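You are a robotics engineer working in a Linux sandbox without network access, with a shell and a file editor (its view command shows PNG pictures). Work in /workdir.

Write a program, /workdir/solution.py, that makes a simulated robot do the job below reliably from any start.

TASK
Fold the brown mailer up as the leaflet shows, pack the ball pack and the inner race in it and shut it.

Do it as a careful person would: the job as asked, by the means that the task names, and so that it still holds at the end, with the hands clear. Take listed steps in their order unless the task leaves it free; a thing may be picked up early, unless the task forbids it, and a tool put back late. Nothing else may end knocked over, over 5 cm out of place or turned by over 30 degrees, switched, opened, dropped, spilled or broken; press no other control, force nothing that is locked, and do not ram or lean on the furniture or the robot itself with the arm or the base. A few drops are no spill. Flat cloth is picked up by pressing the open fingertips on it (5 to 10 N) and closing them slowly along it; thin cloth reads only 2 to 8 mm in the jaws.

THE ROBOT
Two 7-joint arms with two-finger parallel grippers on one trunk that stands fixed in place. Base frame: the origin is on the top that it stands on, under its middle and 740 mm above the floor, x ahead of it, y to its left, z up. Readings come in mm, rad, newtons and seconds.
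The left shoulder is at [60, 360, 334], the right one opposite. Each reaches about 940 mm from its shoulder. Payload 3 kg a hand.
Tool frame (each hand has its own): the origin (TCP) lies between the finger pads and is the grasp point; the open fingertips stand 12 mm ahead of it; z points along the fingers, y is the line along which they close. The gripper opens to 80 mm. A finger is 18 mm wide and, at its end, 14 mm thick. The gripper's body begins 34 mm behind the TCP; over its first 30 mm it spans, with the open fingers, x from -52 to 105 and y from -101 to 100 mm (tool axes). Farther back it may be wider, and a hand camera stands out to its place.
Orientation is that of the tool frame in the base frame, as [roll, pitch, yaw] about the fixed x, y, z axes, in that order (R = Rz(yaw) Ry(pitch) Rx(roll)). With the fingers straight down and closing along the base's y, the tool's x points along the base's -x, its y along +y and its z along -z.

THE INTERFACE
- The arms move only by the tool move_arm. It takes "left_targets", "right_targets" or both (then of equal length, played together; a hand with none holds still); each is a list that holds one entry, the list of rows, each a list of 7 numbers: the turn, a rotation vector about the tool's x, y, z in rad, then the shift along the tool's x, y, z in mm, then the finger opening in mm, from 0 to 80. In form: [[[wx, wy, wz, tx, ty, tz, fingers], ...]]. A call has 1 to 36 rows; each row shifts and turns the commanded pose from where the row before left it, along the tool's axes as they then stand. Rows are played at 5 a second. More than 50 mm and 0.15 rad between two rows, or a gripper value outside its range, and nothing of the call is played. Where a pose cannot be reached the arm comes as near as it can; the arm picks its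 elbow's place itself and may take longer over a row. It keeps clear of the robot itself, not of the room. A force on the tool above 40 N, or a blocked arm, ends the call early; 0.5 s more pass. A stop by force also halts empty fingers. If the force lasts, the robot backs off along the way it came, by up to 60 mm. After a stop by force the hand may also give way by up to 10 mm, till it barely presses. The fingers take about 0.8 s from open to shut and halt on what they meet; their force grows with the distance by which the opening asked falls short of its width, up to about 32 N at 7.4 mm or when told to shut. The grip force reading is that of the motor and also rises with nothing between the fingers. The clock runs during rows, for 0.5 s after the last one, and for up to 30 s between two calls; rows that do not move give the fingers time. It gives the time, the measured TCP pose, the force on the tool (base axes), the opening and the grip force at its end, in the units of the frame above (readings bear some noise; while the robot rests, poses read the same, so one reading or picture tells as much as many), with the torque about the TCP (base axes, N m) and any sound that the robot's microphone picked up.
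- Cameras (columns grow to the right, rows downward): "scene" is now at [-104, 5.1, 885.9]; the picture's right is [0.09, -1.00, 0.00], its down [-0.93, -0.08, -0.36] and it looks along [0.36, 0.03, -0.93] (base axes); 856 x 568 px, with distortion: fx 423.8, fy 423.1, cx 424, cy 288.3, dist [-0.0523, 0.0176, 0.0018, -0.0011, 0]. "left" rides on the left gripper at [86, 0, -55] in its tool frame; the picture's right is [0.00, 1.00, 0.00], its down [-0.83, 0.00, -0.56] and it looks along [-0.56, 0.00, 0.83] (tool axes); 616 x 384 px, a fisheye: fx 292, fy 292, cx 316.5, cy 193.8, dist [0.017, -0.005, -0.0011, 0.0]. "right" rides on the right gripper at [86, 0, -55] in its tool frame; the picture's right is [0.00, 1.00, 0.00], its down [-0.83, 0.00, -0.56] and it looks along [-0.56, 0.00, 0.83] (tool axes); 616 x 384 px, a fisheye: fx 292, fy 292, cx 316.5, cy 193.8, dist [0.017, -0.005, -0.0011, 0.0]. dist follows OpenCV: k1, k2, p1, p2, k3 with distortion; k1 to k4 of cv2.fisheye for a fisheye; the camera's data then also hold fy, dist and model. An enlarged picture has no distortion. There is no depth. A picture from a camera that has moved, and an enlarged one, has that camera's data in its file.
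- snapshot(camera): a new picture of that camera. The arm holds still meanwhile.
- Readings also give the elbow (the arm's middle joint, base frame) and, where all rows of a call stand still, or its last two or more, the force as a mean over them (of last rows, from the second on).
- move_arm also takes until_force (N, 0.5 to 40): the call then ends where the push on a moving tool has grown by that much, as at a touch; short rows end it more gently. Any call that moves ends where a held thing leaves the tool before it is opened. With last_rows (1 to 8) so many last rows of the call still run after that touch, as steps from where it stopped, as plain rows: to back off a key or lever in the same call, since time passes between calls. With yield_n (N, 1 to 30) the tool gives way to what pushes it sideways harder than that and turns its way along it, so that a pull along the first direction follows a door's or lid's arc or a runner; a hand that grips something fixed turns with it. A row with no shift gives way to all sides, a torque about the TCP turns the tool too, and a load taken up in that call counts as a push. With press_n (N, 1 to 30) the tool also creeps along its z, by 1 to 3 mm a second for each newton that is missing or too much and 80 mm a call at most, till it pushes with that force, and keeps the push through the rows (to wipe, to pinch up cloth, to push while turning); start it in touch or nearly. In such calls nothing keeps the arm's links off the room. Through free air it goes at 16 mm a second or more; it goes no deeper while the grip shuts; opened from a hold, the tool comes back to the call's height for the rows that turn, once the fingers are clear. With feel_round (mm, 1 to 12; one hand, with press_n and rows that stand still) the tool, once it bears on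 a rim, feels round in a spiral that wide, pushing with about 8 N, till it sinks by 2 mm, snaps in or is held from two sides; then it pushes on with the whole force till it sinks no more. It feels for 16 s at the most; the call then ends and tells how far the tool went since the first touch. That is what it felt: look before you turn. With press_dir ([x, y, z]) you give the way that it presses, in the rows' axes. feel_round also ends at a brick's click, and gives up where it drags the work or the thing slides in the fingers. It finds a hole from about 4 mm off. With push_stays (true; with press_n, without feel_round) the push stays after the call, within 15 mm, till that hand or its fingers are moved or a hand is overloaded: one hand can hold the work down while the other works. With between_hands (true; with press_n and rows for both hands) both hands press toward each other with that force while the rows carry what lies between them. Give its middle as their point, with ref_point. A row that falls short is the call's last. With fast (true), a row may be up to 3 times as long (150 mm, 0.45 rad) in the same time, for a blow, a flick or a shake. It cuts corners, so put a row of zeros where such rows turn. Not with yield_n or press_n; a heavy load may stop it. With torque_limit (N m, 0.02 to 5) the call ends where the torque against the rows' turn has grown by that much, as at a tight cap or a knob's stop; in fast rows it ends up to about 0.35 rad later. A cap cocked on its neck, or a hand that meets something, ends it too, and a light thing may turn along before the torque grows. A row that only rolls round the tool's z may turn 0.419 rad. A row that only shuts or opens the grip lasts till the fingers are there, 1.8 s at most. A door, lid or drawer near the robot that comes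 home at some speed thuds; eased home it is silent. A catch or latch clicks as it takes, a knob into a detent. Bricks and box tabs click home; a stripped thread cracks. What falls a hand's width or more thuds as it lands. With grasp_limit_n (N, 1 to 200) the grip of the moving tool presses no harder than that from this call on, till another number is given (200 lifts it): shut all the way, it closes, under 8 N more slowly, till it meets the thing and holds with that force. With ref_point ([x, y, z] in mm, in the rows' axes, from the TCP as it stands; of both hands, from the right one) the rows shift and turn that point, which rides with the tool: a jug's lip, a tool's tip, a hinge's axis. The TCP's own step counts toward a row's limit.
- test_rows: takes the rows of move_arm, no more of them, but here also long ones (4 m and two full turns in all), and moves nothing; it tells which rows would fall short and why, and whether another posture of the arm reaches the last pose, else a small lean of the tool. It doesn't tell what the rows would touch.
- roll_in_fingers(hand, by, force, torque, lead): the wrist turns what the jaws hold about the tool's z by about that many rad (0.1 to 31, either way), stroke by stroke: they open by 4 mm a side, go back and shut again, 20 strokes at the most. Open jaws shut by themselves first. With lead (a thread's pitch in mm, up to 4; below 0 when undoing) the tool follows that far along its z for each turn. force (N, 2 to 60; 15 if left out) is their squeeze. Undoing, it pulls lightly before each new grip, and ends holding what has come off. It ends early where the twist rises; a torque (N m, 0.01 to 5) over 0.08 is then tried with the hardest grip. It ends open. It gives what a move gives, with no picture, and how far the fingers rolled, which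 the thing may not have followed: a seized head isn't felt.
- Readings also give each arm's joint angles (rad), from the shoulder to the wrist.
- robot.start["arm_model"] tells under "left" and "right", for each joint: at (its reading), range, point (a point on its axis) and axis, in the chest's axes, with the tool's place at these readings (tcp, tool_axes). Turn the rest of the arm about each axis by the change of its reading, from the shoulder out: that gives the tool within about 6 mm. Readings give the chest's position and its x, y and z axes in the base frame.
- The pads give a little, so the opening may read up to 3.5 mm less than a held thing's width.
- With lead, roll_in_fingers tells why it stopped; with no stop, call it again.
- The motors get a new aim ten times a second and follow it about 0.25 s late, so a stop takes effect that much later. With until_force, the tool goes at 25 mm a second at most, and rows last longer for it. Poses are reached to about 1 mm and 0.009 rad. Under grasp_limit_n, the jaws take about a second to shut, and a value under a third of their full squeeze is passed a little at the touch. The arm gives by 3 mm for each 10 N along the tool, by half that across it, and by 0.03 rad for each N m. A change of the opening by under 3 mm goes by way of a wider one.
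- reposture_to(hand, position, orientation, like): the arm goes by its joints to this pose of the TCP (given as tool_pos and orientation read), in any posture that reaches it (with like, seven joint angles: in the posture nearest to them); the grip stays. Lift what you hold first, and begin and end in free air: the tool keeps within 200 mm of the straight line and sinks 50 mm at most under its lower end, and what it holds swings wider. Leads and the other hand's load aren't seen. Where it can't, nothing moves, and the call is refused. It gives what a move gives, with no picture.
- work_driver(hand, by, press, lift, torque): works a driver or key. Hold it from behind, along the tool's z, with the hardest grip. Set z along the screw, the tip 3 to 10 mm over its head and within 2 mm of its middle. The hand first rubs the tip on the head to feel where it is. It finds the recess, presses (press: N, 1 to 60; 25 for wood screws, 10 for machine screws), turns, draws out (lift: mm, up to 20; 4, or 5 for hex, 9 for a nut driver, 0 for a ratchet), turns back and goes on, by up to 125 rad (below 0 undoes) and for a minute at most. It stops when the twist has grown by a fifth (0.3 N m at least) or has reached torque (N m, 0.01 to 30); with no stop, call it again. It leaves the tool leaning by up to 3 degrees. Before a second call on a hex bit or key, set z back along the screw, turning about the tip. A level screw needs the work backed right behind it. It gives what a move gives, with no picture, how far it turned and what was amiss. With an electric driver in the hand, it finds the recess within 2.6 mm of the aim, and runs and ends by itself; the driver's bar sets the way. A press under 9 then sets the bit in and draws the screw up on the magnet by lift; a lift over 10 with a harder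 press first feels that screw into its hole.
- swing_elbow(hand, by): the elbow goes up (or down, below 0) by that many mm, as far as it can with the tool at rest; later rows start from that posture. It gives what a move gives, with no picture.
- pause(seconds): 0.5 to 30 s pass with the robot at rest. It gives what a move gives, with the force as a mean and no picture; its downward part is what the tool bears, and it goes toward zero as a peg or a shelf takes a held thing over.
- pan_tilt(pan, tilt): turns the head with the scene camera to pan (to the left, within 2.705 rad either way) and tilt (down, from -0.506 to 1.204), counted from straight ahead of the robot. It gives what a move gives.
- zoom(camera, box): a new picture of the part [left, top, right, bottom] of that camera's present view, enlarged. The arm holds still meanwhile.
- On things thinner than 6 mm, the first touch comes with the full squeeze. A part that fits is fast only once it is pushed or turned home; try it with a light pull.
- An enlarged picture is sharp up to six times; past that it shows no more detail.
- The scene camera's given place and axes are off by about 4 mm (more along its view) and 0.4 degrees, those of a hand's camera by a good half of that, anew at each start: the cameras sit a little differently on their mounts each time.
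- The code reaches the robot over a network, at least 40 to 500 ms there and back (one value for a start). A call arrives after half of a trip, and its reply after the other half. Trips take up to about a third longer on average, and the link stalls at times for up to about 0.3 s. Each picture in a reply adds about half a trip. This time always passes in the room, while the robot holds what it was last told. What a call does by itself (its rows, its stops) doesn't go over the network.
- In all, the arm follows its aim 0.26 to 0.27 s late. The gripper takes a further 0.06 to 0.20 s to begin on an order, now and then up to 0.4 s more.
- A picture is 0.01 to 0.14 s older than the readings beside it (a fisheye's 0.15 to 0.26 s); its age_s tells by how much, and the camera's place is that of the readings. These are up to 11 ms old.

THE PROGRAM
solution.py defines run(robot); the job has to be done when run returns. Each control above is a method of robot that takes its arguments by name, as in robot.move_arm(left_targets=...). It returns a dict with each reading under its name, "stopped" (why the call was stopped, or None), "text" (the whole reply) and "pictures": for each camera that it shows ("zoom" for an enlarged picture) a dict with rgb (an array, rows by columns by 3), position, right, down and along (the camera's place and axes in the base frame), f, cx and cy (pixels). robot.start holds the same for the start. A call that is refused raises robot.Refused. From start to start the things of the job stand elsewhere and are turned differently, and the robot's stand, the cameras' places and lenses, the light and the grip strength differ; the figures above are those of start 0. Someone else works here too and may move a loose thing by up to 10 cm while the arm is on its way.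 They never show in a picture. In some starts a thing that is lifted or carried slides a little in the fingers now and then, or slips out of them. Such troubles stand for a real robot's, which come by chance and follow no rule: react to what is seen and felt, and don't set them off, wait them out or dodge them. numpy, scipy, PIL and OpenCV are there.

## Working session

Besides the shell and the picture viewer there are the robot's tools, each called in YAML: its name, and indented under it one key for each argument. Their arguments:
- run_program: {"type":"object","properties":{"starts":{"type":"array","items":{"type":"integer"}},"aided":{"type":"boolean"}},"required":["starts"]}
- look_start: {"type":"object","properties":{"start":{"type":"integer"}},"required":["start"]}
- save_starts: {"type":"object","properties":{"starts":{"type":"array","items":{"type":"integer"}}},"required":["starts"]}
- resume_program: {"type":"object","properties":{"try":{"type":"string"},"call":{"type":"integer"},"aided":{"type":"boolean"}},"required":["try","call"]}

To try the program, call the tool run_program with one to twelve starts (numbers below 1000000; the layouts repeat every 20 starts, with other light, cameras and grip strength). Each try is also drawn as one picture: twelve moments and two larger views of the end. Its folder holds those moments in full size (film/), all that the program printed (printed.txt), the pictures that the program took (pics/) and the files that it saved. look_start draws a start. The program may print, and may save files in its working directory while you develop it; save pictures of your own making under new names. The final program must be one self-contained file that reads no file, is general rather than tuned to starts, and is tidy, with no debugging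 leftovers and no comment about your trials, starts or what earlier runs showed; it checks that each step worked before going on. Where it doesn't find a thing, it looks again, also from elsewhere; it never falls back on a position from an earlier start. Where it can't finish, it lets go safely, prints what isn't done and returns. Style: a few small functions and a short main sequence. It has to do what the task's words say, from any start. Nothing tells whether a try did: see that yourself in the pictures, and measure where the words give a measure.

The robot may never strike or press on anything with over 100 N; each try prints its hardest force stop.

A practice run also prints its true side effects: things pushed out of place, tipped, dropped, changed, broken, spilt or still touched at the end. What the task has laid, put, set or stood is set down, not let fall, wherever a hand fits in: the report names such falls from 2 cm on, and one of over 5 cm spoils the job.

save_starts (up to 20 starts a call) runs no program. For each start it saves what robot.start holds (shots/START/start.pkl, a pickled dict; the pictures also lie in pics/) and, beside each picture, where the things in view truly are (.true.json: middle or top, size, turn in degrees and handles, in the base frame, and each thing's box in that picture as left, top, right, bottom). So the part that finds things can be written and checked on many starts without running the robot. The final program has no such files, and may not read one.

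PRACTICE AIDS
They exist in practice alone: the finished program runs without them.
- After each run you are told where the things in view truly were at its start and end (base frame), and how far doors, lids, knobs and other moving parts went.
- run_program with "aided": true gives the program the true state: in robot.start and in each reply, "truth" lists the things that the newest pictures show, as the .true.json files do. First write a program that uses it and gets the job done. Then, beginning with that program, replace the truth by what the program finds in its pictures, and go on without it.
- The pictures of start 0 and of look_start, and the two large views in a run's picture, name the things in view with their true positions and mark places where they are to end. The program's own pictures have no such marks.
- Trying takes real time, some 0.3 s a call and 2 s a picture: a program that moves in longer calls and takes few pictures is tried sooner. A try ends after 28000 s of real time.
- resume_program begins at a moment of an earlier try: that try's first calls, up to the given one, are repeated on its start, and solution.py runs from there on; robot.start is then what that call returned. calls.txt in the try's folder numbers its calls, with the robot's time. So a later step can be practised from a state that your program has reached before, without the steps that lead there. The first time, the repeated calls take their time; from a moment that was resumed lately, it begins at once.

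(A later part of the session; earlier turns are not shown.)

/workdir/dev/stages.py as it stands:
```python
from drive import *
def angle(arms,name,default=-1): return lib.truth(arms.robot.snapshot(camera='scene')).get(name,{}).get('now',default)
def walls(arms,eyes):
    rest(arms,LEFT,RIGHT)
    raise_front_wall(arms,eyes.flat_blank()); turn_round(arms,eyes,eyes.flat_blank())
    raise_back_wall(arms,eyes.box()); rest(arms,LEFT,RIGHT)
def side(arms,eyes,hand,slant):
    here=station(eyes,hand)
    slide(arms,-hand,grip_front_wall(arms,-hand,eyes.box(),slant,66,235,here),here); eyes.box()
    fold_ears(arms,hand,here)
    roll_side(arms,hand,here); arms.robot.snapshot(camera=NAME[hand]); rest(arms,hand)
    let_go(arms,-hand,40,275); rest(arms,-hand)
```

```bash
cd /workdir; cat solution.py; ls dev
```

```text
import sys; sys.path.insert(0,'/workdir/dev')
from stages import *
def run(robot):
    arms,eyes=begin(robot)
    job.FORCE={230:26,206:20,247:32}.get(round(lib.truth(robot.start)['base']['centre'][0]),26)
    try:
        rest(arms,LEFT,RIGHT); bring_to_edge(arms,eyes)
        walls(arms,eyes)
        b=angle(arms,'back wall')
        if b<65: return
        side(arms,eyes,RIGHT,35,90-b)
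        if angle(arms,'right outer wall',90)>80: side(arms,eyes,LEFT,0,2)
    except Failed as e: print('FAILED',e)
    eyes.box()
MUJOCO_LOG.TXT
__pycache__
core.py
drive.py
fitik.py
g1.py
g2.py
g3.py
g4.py
g5.py
g6.py
g7.py
ghost.py
hand.pkl
job.py
job_v1.py
job_v2.py
kin.py
lg.sh
lib.py
log.txt
mont.py
ortho.py
post.py
r1.py
stages.py
starts.py
t1.py
t2.py
t3.py
t4.py
t5.py
t6.py
t7.py
twin.py
v1.py
v2.py
vision.py
```

```bash
cd /workdir/dev; cat core.py
```

```text
import re

import numpy as np
import cv2
from scipy.optimize import minimize
from scipy.spatial.transform import Rotation

X, Y, Z = np.eye(3)
LEFT, RIGHT = 1, -1
NAME = {LEFT: "left", RIGHT: "right"}
DOWN = np.diag([-1.0, 1.0, -1.0])
CELL, STIFFNESS = 538, 3.1


class Failed(Exception):
    """A step did not do what it should."""


def vec(*v):
    return np.array(v, float)


def rot(axis, degrees):
    return Rotation.from_rotvec(np.radians(degrees) * axis).as_matrix()


def lean(azimuth, pitch):
    """Fingers down, the wrist leaning by pitch toward azimuth, the camera on the other side."""
    return rot(Z, azimuth) @ rot(Y, pitch) @ DOWN


def between(a, b, step, turn):
    """Poses on the straight way from pose a to pose b, without a."""
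    w = Rotation.from_matrix(a[1].T @ b[1]).as_rotvec()
    n = int(max(1, np.ceil(np.linalg.norm(b[0] - a[0]) / step), np.ceil(np.linalg.norm(w) / turn)))
    return [(a[0] + (b[0] - a[0]) * k / n, a[1] @ Rotation.from_rotvec(w * k / n).as_matrix())
            for k in range(1, n + 1)]


class Place:
    """A level frame on the table."""

    def __init__(self, x, y, heading):
        self.at, self.heading, self.axes = vec(x, y, 0), (heading + 180) % 360 - 180, rot(Z, heading)

    def point(self, *p):
        return self.at + self.axes @ np.ravel(p)

    def local(self, p):
        return (p - self.at) @ self.axes

    def pose(self, p, axes):
        return self.point(p), self.axes @ axes

    def turned(self, degrees):
        return Place(*self.at[:2], self.heading + degrees)


class Chain:
    """The links of one arm, worked out for many postures at once."""

    def __init__(self, start, hand):
        model, chest = start["arm_model"][NAME[hand]], np.array(start["chest position"])
        self.hand, self.at, self.axis = hand, np.array(model["at"]), np.array(model["axis"])
        self.point, self.tcp = model["point"] + chest, model["tcp"] + chest
        self.tool, (self.low, self.high) = np.array(model["tool_axes"]).T, np.array(model["range"]).T

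    def place(self, q):
        turn, shift, points, axes = np.tile(np.eye(3), (len(q), 1, 1)), 0, [], []
        for j in range(7):
            points.append(turn @ self.point[j] + shift)
            axes.append(turn @ self.axis[j])
            turn = turn @ Rotation.from_rotvec(np.outer(q[:, j] - self.at[j], self.axis[j])).as_matrix()
            shift = points[-1] - turn @ self.point[j]
        return np.stack(points, 1), np.stack(axes, 1), turn @ self.tcp + shift, turn @ self.tool

    def follow(self, q, pose, steps):
        """Goes to a pose with the least turning of the joints, as the arm itself does."""
        for _ in range(steps):
            points, axes, p, tool = self.place(q)
            miss = np.hstack([(pose[0] - p) / 300, Rotation.from_matrix(pose[1] @ tool.transpose(0, 2, 1)).as_rotvec()])
            jacobian = np.concatenate([np.cross(axes, p[:, None] - points) / 300, axes], 2)
            change = jacobian @ np.linalg.solve(jacobian.transpose(0, 2, 1) @ jacobian + 1e-4 * np.eye(6), miss[..., None])
            q = q + change[..., 0] / np.maximum(1, abs(change).max(1) / 0.4)
        return q, np.linalg.norm(miss, axis=1)

    def balls(self, q):
        """Middles and radii of balls that fill the arm, from the upper arm to the hand."""
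        points, axes, p, tool = self.place(q)
        elbow, wrist, flange, along = points[:, 3], points[:, 4], points[:, 6], tool[..., 2]
        fore = axes[:, 4] * np.sign(((wrist - elbow) * axes[:, 4]).sum(1, keepdims=True))
        bulge, over = 70 * axes[:, 5], flange - 135 * along
        balls = [((points[:, 1] + points[:, 2]) / 2, 62), (points[:, 2], 60), (elbow + 62 * axes[:, 3], 56), (elbow - 62 * axes[:, 3], 56),
                 (wrist - 290 * fore, 58), (wrist - 170 * fore + 0.8 * bulge, 48), (wrist + bulge, 52), (wrist - bulge / 6, 52),
                 ((wrist + over) / 2 - bulge / 5, 46), (over, 48), (flange - 85 * along, 46), (flange - 30 * along, 46)]
        balls += [(p + tool @ ball[:3], ball[3]) for ball in ([0, 75, -62, 28], [0, -75, -62, 28], [0, 0, -55, 36], [94, 0, -66, 24])]
        return np.stack([ball[0] for ball in balls], 1), vec(*[ball[1] for ball in balls])

    def gaps(self, q, others):
        """Clearances in mm to all that the arm has to keep off."""
        middles, radii = self.balls(q)
        x, y, z = np.moveaxis(middles, 2, 0)
        foot = np.hypot(np.hypot(x - self.point[0, 0], abs(y) - abs(self.point[0, 1])), np.maximum(z - 334, 0))
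        return {"cell": CELL - abs(y) - radii, "post": np.hypot(x - 425, y + CELL) - 35 - radii, "mast": np.hypot(x, y) - 45 - radii,
                "leaflet": np.maximum(x + 96, z - 400) - radii, "table": (np.maximum(z, x - 412) - radii)[:, :12] + 10,
                "foot": (foot - 80 - radii)[:, 4:], "elbow": y[:, 2:4] * self.hand - 110, "twist": 150 * (1.7 - abs(q[:, 2:3])),
                "stops": 150 * np.minimum(q - self.low, self.high - q),
                "arm": (np.linalg.norm(middles[:, :, None] - others[0], axis=3) - radii[:, None] - others[1]).min(2)}

    def room(self, q, others):
        return np.hstack(list(self.gaps(q, others).values())).min(1)

    def best_posture(self, now, poses, others):
        """The posture at the first pose that leaves most room on the way there and through the other poses."""
        seeds = np.random.default_rng(0).uniform([-1.3, 0, -1.3, 1.8, -1.4, 0.3, -3.4], [1.6, 0.8, 1.6, 2.8, 1.4, 1.8, 1.9], (160, 7))
        first, miss = self.follow(np.vstack([now, seeds]), poses[0], 25)
        first = first[miss < 0.003]
        if not len(first):
            raise Failed("a pose is out of reach")
        room, start = np.full(len(first), 45.0), self.place(now[None])[2]
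        for share in np.linspace(0.15, 1, 7):
            q = now + share * (first - now)
            astray = np.linalg.norm(self.place(q)[2] - start - share * (poses[0][0] - start), axis=1)
            room = np.minimum.reduce([room, self.room(q, others) + max(0.4 - share, 0) * 60, 110 - astray])
        q = first
        for a, b in zip(poses, poses[1:]):
            for pose in between(a, b, 40, 0.2):
                q, miss = self.follow(q, pose, 3)
                room = np.minimum.reduce([room, self.room(q, others), 45 - 3000 * np.maximum(miss - 0.003, 0)])
        return first[np.argmax(room - 2 * np.linalg.norm(first - now, axis=1) - 3 * abs(first[:, 2]))]


class Arms:
    """Keeps the commanded poses and plays ways through (position, axes[, opening]) stops."""

    def __init__(self, robot):
        self.robot, self.reading = robot, robot.start
        self.chain = {h: Chain(robot.start, h) for h in NAME}
        self.aim = {h: self.pose(h) for h in NAME}
        self.opening = {h: float(np.clip(self.read(h, "finger_gap"), 0, 80)) for h in NAME}
        self.bearing = set()

    def read(self, hand, what):
        return np.array(self.reading[f"{NAME[hand]}_{what}"], float)

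    def pose(self, hand):
        return self.read(hand, "tool_pos"), Rotation.from_euler("xyz", self.read(hand, "orientation")).as_matrix()

    def track(self, hand, stops, step, turn):
        """One (position, axes, opening) for each row."""
        track = [(*self.aim[hand], self.opening[hand])]
        for stop in stops:
            way, gap = between(track[-1], stop, step, turn), track[-1][2]
            gaps = np.linspace(gap, stop[2] if len(stop) > 2 else gap, len(way) + 1)[1:]
            track += [(*pose, gap) for pose, gap in zip(way, gaps)]
        return track[1:]

    def rows(self, hand, track):
        rows = []
        for p, axes, gap in track:
            p0, axes0 = self.aim[hand]
            rows.append([*Rotation.from_matrix(axes0.T @ axes).as_rotvec(), *(p - p0) @ axes0, gap])
            self.aim[hand], self.opening[hand] = (p, axes), gap
        return [np.array(rows).tolist()]

    def play(self, ways, step=40, turn=0.13, jolts=2, **options):
        """Moves the hands together, going on gently after a short jolt. Returns whether a touch that was asked for ended it."""
        tracks = {h: [(*self.aim[h], self.opening[h])] for h in self.bearing}
        tracks.update({h: self.track(h, stops, step, turn) for h, stops in ways.items()})
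        while count := max(map(len, tracks.values())):
            tracks = {h: t + t[-1:] * (count - len(t)) for h, t in tracks.items()}
            self.reading = self.robot.move_arm(**{f"{NAME[h]}_targets": self.rows(h, t[:36]) for h, t in tracks.items()}, **options)
            stopped = self.reading["stopped"] or ("out of reach" if "out of reach" in self.reading["text"] else "")
            self.aim.update({h: self.pose(h) for h in NAME if stopped or h not in tracks})
            if "as much as was asked" in stopped:
                return True
            if not stopped:
                tracks = {h: t[36:] for h, t in tracks.items()}
                continue
            row, jolts = re.search(r"row (\d+).*(passed its limit|left the tool)", stopped), jolts - 1
            if not row or jolts < 0:
                raise Failed(stopped)
            k = max(int(row[1]) - 2, 0)
            back = {h: between(self.aim[h], t[k], 1.5, 0.03) for h, t in tracks.items()}
            count = max(map(len, back.values()))
            tracks = {h: [(*pose, t[k][2]) for pose in back[h] + back[h][-1:] * (count - len(back[h]))] + t[k:] for h, t in tracks.items()}
        return False

    def go(self, hand, *stops, **options):
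        return self.play({hand: stops}, **options)

    def shifted(self, hand, *by):
        return self.aim[hand][0] + np.ravel(by), self.aim[hand][1]

    def fingers(self, hand, opening, **options):
        self.go(hand, *[(*self.aim[hand], opening)] * 4, **options)
        return float(self.read(hand, "finger_gap"))

    def touch_down(self, hand, depth, force=2.5):
        if not self.go(hand, self.shifted(hand, 0, 0, -depth), step=0.7, until_force=force):
            raise Failed("nothing under the fingers")

    def press(self, hand, force):
        """Bears down on what the hand touches, and keeps that up while the other hand works."""
        self.go(hand, self.shifted(hand, 0, 0, -force / STIFFNESS), step=0.7)
        self.bearing.add(hand)

    def prepare(self, hand, pose, *later):
        """Goes to a pose through free air, in a posture that suits the later ones."""
        others = self.chain[-hand].balls(self.read(-hand, "joint angles")[None])
        like = self.chain[hand].best_posture(self.read(hand, "joint angles"), [pose, *later], others)
        self.reading = self.robot.reposture_to(
            hand=NAME[hand], position=pose[0].tolist(), like=like.tolist(),
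            orientation=Rotation.from_matrix(pose[1]).as_euler("xyz").tolist())
        self.aim.update({h: self.pose(h) for h in NAME if h not in self.bearing})


def fingertip(axes, toward, opening=0):
    """From the TCP to the fingers' corner that stands out most in a direction."""
    side = np.tanh(6 * (toward @ axes))
    return axes @ vec(8 * side[0], (13 + opening / 2) * side[1], 11.5)
```

```bash
cd /workdir/dev; cat job.py; cat stages.py; cat drive.py
```

```text
from core import *

FRONT, SIDE = 56.5, 93.0
FORCE = 26


def rest(arms, *hands):
    for hand in hands:
        arms.prepare(hand, (vec(540, 290 * hand, 330), DOWN))


def nudge(arms, blank, side, degrees):
    """Pushes one side flap forward by its back edge, so that the blank swings about its other side."""
    hand, edge, pivot = -side, vec(-53.5, 178 * side, 0), vec(-68, -99 * side, 0)
    start = blank.point(edge - 18 * X)
    axes = lean(hand * np.interp(abs(start[1]), [100, 180], [0, 25]), 40)
    tip = fingertip(axes, -Z) - 2.1 * Z
    start = start - tip
    arms.prepare(hand, (start + vec(170, 0, 130), axes), (start, axes), (start + 200 * X, axes))
    arms.go(hand, (start + 30 * Z, axes, 0), (start + 3 * Z, axes), (start + 3 * Z, axes))
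    sag = (arms.aim[hand][0] - arms.pose(hand)[0]) * Z
    way = [blank.point(pivot + rot(Z, -side * a) @ (edge - 5 * X - pivot)) - tip for a in np.linspace(0, degrees, 2 + int(degrees / 3))]
    arms.go(hand, (start + sag + Z, axes), *[(p + sag, axes) for p in (start, *way)], step=9, jolts=5)
    arms.go(hand, arms.shifted(hand, -6, 0, 12), arms.shifted(hand, 80, 0, 190))
    rest(arms, hand)


def bring_to_edge(arms, eyes):
    """Walks the flat blank forward till its front wall juts out over the table's edge."""
    for _ in range(7):
        blank = eyes.flat_blank()
        short = eyes.edge - 62 - 68 - blank.point(-68, 0, 0)[0]
        if short < 18 and abs(blank.heading) < 9:
            return blank
        swing = max(np.degrees(short / 99), abs(blank.heading))
        beyond = min((swing - abs(blank.heading)) / 2, 24)
        nudge(arms, blank, LEFT if blank.heading > 0 else RIGHT, abs(blank.heading) + (beyond if beyond > 5 else 2 * beyond))
    raise Failed("the blank did not come to the table's edge")


def hold_down(arms, hand, place, point, pitch, force=18, opening=60):
    """Bears on the card with both fingertips."""
    p, axes = place.pose(point, pitch)
    p = p - fingertip(axes, -Z)
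    arms.prepare(hand, (p + 130 * Z, axes), (p, axes))
    arms.go(hand, (p + 100 * Z, axes, opening), (p + 5 * Z, axes))
    arms.touch_down(hand, 9)
    arms.press(hand, force)


def lift_off(arms, hand):
    arms.bearing.discard(hand)
    arms.go(hand, arms.shifted(hand, 0, 0, 12), arms.shifted(hand, 0, 0, 115))


def raise_front_wall(arms, blank):
    hand = max(NAME, key=lambda h: blank.point(110, 76 * h, 0)[0])

    def behind(angle, radius=55):
        axes = lean(33 * hand + 0.7 * blank.heading, np.interp(angle, [30, 108], [85, 60]))
        swing = blank.axes @ rot(Y, -angle)
        spot = blank.point(FRONT, 79 * hand, 1.5) + swing @ vec(radius, 0, -1.5)
        return spot - fingertip(axes, swing @ vec(-0.2, 0, 1)), axes

    hold_down(arms, -hand, blank, (-10, 40 * hand, 3), lean(10 * hand, -10))
    p, axes = behind(0)
    arms.prepare(hand, (p + vec(60, 40 * hand, 130), axes), *map(behind, range(0, 109, 27)))
    arms.go(hand, (p + vec(45, 30 * hand, -10), axes, 0), (p - 8 * Z, axes))
    arms.go(hand, *map(behind, range(0, 109, 4)))
    arms.go(hand, *map(behind, range(100, 40, -8)), (behind(48)[0] + vec(50, 30 * hand, 20), behind(48)[1]))
    lift_off(arms, -hand)
    arms.go(hand, arms.shifted(hand, 0, 0, 110))
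    rest(arms, hand, -hand)


def places(box, goals):
    """Places in small steps from the box's through the goals."""
    way = [box]
    for goal in goals:
        last, turn = way[-1], (goal.heading - way[-1].heading + 180) % 360 - 180
        count = 1 + int(max(abs(turn) / 4, np.linalg.norm(goal.at - last.at) / 10))
        way += [Place(*(last.at + k * (goal.at - last.at))[:2], last.heading + k * turn) for k in np.arange(1, count + 1) / count]
    return way


def grip_front_wall(arms, hand, box, slant, offset, above, *goals):
    """Grips the leaning front wall, offset from its middle, so that it can be taken through the goals. Returns the box's new place."""
    height = 16 + 23 * np.cos(np.radians(slant))
    box = Place(*box.point((4.5 - height) * np.tan(np.radians(slant)), 0, 0)[:2], box.heading)
    way = [place.pose((-FRONT, offset * hand, height), lean(-90 * hand, -10)) for place in places(box, goals)]
    p, axes = way[0]
    clear = p - 0.35 * slant * box.axes[:, 0]
    arms.prepare(hand, (clear + above * Z, axes), *way, (way[-1][0] + 80 * Z, way[-1][1]))
    arms.go(hand, (clear + 70 * Z, axes, 56), (clear + 10 * Z, axes), (p, axes), (p, axes))
    if not 0.5 < arms.fingers(hand, 0) < 6:
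        raise Failed("the front wall is not in the fingers")
    arms.go(hand, (vec(*p[:2], arms.pose(hand)[0][2] - 1), axes))
    arms.bearing.add(hand)
    return box


def slide(arms, hand, box, *goals):
    """Takes the gripped box through the goals."""
    p, axes = box.local(arms.aim[hand][0]), box.axes.T @ arms.aim[hand][1]
    arms.go(hand, *[place.pose(p + Z, axes) for place in places(box, goals)], goals[-1].pose(p, axes))
    return goals[-1]


def let_go(arms, hand, opening=70, height=130):
    arms.bearing.discard(hand)
    p, axes = arms.pose(hand)
    arms.go(hand, *[(p + Z, axes, opening)] * 6)
    arms.go(hand, (p + 80 * Z, axes), (vec(*p[:2], height), axes))


def turn_round(arms, eyes, blank):
    x = eyes.edge - 80
    goals = Place(x, 0, 170), Place(x, 0, 90), Place(x - 26, 50, 0)
    box = grip_front_wall(arms, RIGHT, blank.turned(180), 35, 42, 150, *goals)
    slide(arms, RIGHT, box, *goals)
    let_go(arms, RIGHT)


def raise_back_wall(arms, box):
    """The left hand swings the lid up and right over, so that the back wall stays upright; the right hand holds the blank down."""
    def behind(angle, radius=135, y=118):
        swing, axes = rot(Y, -angle), lean(np.interp(angle, [80, 126], [70, 20]), np.interp(angle, [80, 126, 150], [85, 48, 30]))
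        spot = vec(FRONT, y, 1.5) + swing @ vec(radius, 0, -1.5)
        return box.pose(spot - fingertip(axes, swing @ Z), axes)

    hold_down(arms, RIGHT, box, (-24, 10, 3), lean(14, 0))
    over = [*map(behind, range(30, 131, 4)), behind(130, 120, 60), behind(128, 57, 15)]
    p, axes = behind(0)
    arms.prepare(LEFT, (p + vec(50, 30, 140), axes), behind(0), *over[::5], over[-1])
    arms.go(LEFT, (p + vec(30, 40, -18), axes, 0), (p - 18 * Z, axes))
    arms.go(LEFT, *map(behind, range(0, 89, 4)), *map(behind, range(84, 29, -6)))
    lift_off(arms, RIGHT)
    hold_down(arms, RIGHT, box, (0, -198, 3), lean(90, 0), 26, 72)
    arms.go(LEFT, *over, step=12)
    for _ in range(3):
        arms.go(LEFT, *[behind(130 + 1.5 * k, 57 - k / 10, 15) for k in range(25)], until_force=FORCE)
        arms.go(LEFT, *[arms.aim[LEFT]] * 8)
        arms.go(LEFT, behind(140, 57, 15), behind(128, 57, 15), step=2)
    arms.go(LEFT, *over[:9:-1], step=12)
    arms.go(LEFT, arms.shifted(LEFT, 30, 15, 0), arms.shifted(LEFT, 60, 15, 110))
    lift_off(arms, RIGHT)


def station(eyes, side):
    return Place(eyes.edge - 48, 15 * side, -28 * side)


def fold_ear(arms, hand, box, end):
    """end: 1 at the back wall, -1 at the front wall. Sweeps the ear round, then pinches it flat so that it stays in."""
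    def at(inward, y, opening=0, roll=0):
        """Puts the middle of the fingertips there; inward counts from the wall's foot. The roll keeps the camera off the wing."""
        axes = rot(Y, -roll) @ lean(90 * hand, 70)
        return (*box.pose(vec(end * (FRONT - inward), y * hand, 38) - 12 * axes[:, 2], axes), opening)

    roll, gap = (15, 13) if end > 0 else (0, 10.5)
    arms.go(hand, at(-45, 190), at(-45, 160), at(-43, 129))
    arms.go(hand, at(0, 129), at(33, 126), at(36, 110), at(35, 97), step=9)
    arms.go(hand, at(20, 98, 28, roll), at(3, 98, 66, roll), at(3, 98, 66, roll), at(3, 75, 66, roll), step=9)
    arms.go(hand, *[at(3, 75, opening, roll) for opening in (55, 44, 33, 24, gap, gap, gap)])
    arms.go(hand, at(3, 75, 30, roll), at(3, 75, 50, roll), at(3, 120, 50, roll), at(3, 190, 0, roll), step=20)


def fold_ears(arms, hand, box):
    arms.prepare(hand, *[box.pose(p, lean(90 * hand, 70)) for p in ((-70, 215 * hand, 150), (-55, 85 * hand, 43), (100, 140 * hand, 43))])
    for end in -1, 1:
        fold_ear(arms, hand, box, end)
    arms.go(hand, arms.shifted(hand, 0, 0, 90))


def roll_side(arms, hand, box):
    def at(y, z, tilt=0, opening=80):
        """Puts the middle of the inner fingertip there."""
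        axes = rot(X, -hand * tilt) @ DOWN
        return (*box.pose(vec(-6, y * hand, z) - axes @ vec(0, -(7 + opening / 2) * hand, 12), axes), opening)

    def under(angle):
        spot = vec(0, SIDE, 1.5) + rot(X, angle) @ vec(0, np.interp(angle, [30, 90], [123, 112]), -9)
        return at(*spot[1:], np.interp(angle, [0, 50, 95], [50, 50, 0]), np.interp(angle, [50, 90], [0, 80]))

    arms.prepare(hand, at(270, 110, 50, 0), at(250, -20, 50, 0), under(0), under(45), under(90), at(50, 80), at(76, 32, 0, 11))
    arms.go(hand, at(250, -20, 50, 0), at(217, -20, 50, 0), at(217, -14, 50, 0))
    arms.go(hand, *map(under, range(-4, 96, 4)))
    arms.go(hand, at(85, 113), at(70, 105), at(58, 92), at(52, 78), at(50, 64), at(52, 50, 0, 70), at(56, 38, 0, 50), at(60, 32, 0, 36), step=7)
    arms.go(hand, at(66, 32, 0, 23), at(72, 32, 0, 16), at(76, 32, 0, 11), step=3)
    for z in 24, 21, 18, 15:
        arms.go(hand, at(76.5, z, 0, 11), step=1)
    arms.fingers(hand, 0)
    arms.fingers(hand, 24)
    arms.go(hand, at(62, 32, 0, 40), at(62, 32, 0, 40), at(62, 130, 0, 40), at(130, 260, 0, 40))
from drive import *
def angle(arms,name,default=-1): return lib.truth(arms.robot.snapshot(camera='scene')).get(name,{}).get('now',default)
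def walls(arms,eyes):
    rest(arms,LEFT,RIGHT)
    raise_front_wall(arms,eyes.flat_blank()); turn_round(arms,eyes,eyes.flat_blank())
    raise_back_wall(arms,eyes.box()); rest(arms,LEFT,RIGHT)
def side(arms,eyes,hand,slant):
    here=station(eyes,hand)
    slide(arms,-hand,grip_front_wall(arms,-hand,eyes.box(),slant,66,235,here),here); eyes.box()
    fold_ears(arms,hand,here)
    roll_side(arms,hand,here); arms.robot.snapshot(camera=NAME[hand]); rest(arms,hand)
    let_go(arms,-hand,40,275); rest(arms,-hand)
import sys,os,traceback; sys.path.insert(0,'/workdir/dev')
from job import *
import job, core, lib
np.set_printoptions(precision=1,suppress=True,linewidth=200)
class Spy:
    """logs each call"""
    chunk=0
    def __init__(s,robot,level=1): s.r=robot; s.start=robot.start; s.n=0; s.Refused=robot.Refused; s.level=level; s.last=robot.start
    def __getattr__(s,name):
        f=getattr(s.r,name)
        def call(**kw):
            keys=[k for k in kw if k.endswith('_targets')]
            if name=='move_arm' and s.chunk and len(kw[keys[0]][0])>s.chunk and 'press_n' not in kw and 'until_force' not in kw:
                for i in range(0,len(kw[keys[0]][0]),s.chunk):
                    r=call(**{**kw,**{k:[kw[k][0][i:i+s.chunk]] for k in keys}})
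                    if r['stopped']: break
                return r
            r=f(**kw); s.n+=1; s.last=r
            st=[x.name for x in traceback.extract_stack() if x.filename.endswith('job.py')]; ln=[x.lineno for x in traceback.extract_stack() if x.filename.endswith('job.py')]
            hs=[h for h in ('left','right') if h+'_targets' in kw or kw.get('hand')==h]
            t=' '.join('%s p%s F%s g%.1f %s'%(h[0],np.round(r[h+'_tool_pos'],1).tolist(),str(np.round(r[h+'_force']).astype(int).tolist())+('T%.2f'%np.linalg.norm(r[h+'_wrist_torque']) if np.linalg.norm(r.get(h+'_wrist_torque',0))>0.15 else ''),r[h+'_finger_gap'],np.round(r[h+'_joint angles'],1).tolist() if name!='move_arm' else '') for h in hs).replace(', ',',')
            txt=r.get('text','') or ''; snd=[l[:200] for l in txt.split('\n') if l.strip() and not l.startswith(('time','left_','right_','chest','head pan','stopped','truth','{','[',' ','left joints','right joints','stops so far')) and name!='snapshot']
            with open('log.txt','a') as o: print(s.n,'%.0f'%r.get('time',0),name[:4],'%s:%s'%(st[-1][:12],ln[-1]) if st else '',t,(r.get('stopped') or '')[:75],*snd,'|',brief(r),file=o)
            return r
        return call
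SH={'front wall':'F','back wall':'B','lid':'L','tuck':'T','tuck flap':'T','front ear':'fe','back ear':'be','outer wall':'o','wall top':'t','inner wall':'i','lid wing':'w'}
def brief(r):
    T=lib.truth(r); out=[]
    for n,t in T.items():
        if 'now' in t and abs(t['now'])>=2.5:
            w=n.split(); out.append((w[0][0]+SH.get(' '.join(w[1:]),n) if w[0] in('left','right') else SH.get(n,n))+'%.0f'%t['now'])
    b=T.get('base')
    return ' '.join(out)+(' @%.0f,%.0f,%.0f y%.0f t%.0f'%(*b['centre'],b['yaw']%360,b['tilt']) if b else '')
EDGE={}
class TrueEyes:
    def __init__(s,arms,edge=400): s.arms=arms; s.edge=edge
    def flat_blank(s):
        r=s.arms.robot.snapshot(camera='scene'); B=lib.fitbox(r) if max([abs(t.get('now',0)) for t in lib.truth(r).values()])<3 else lib.truebox(r)
        return Place(B.o[0],B.o[1],np.degrees(np.arctan2(B.R[1,0],B.R[0,0])))
    def box(s): return s.flat_blank().turned(180)

def begin(robot,edge=400):
    arms=Arms(Spy(robot))
    for h in NAME:
        if arms.opening[h]<5: arms.opening[h]=0
    return arms,TrueEyes(arms,edge)
```

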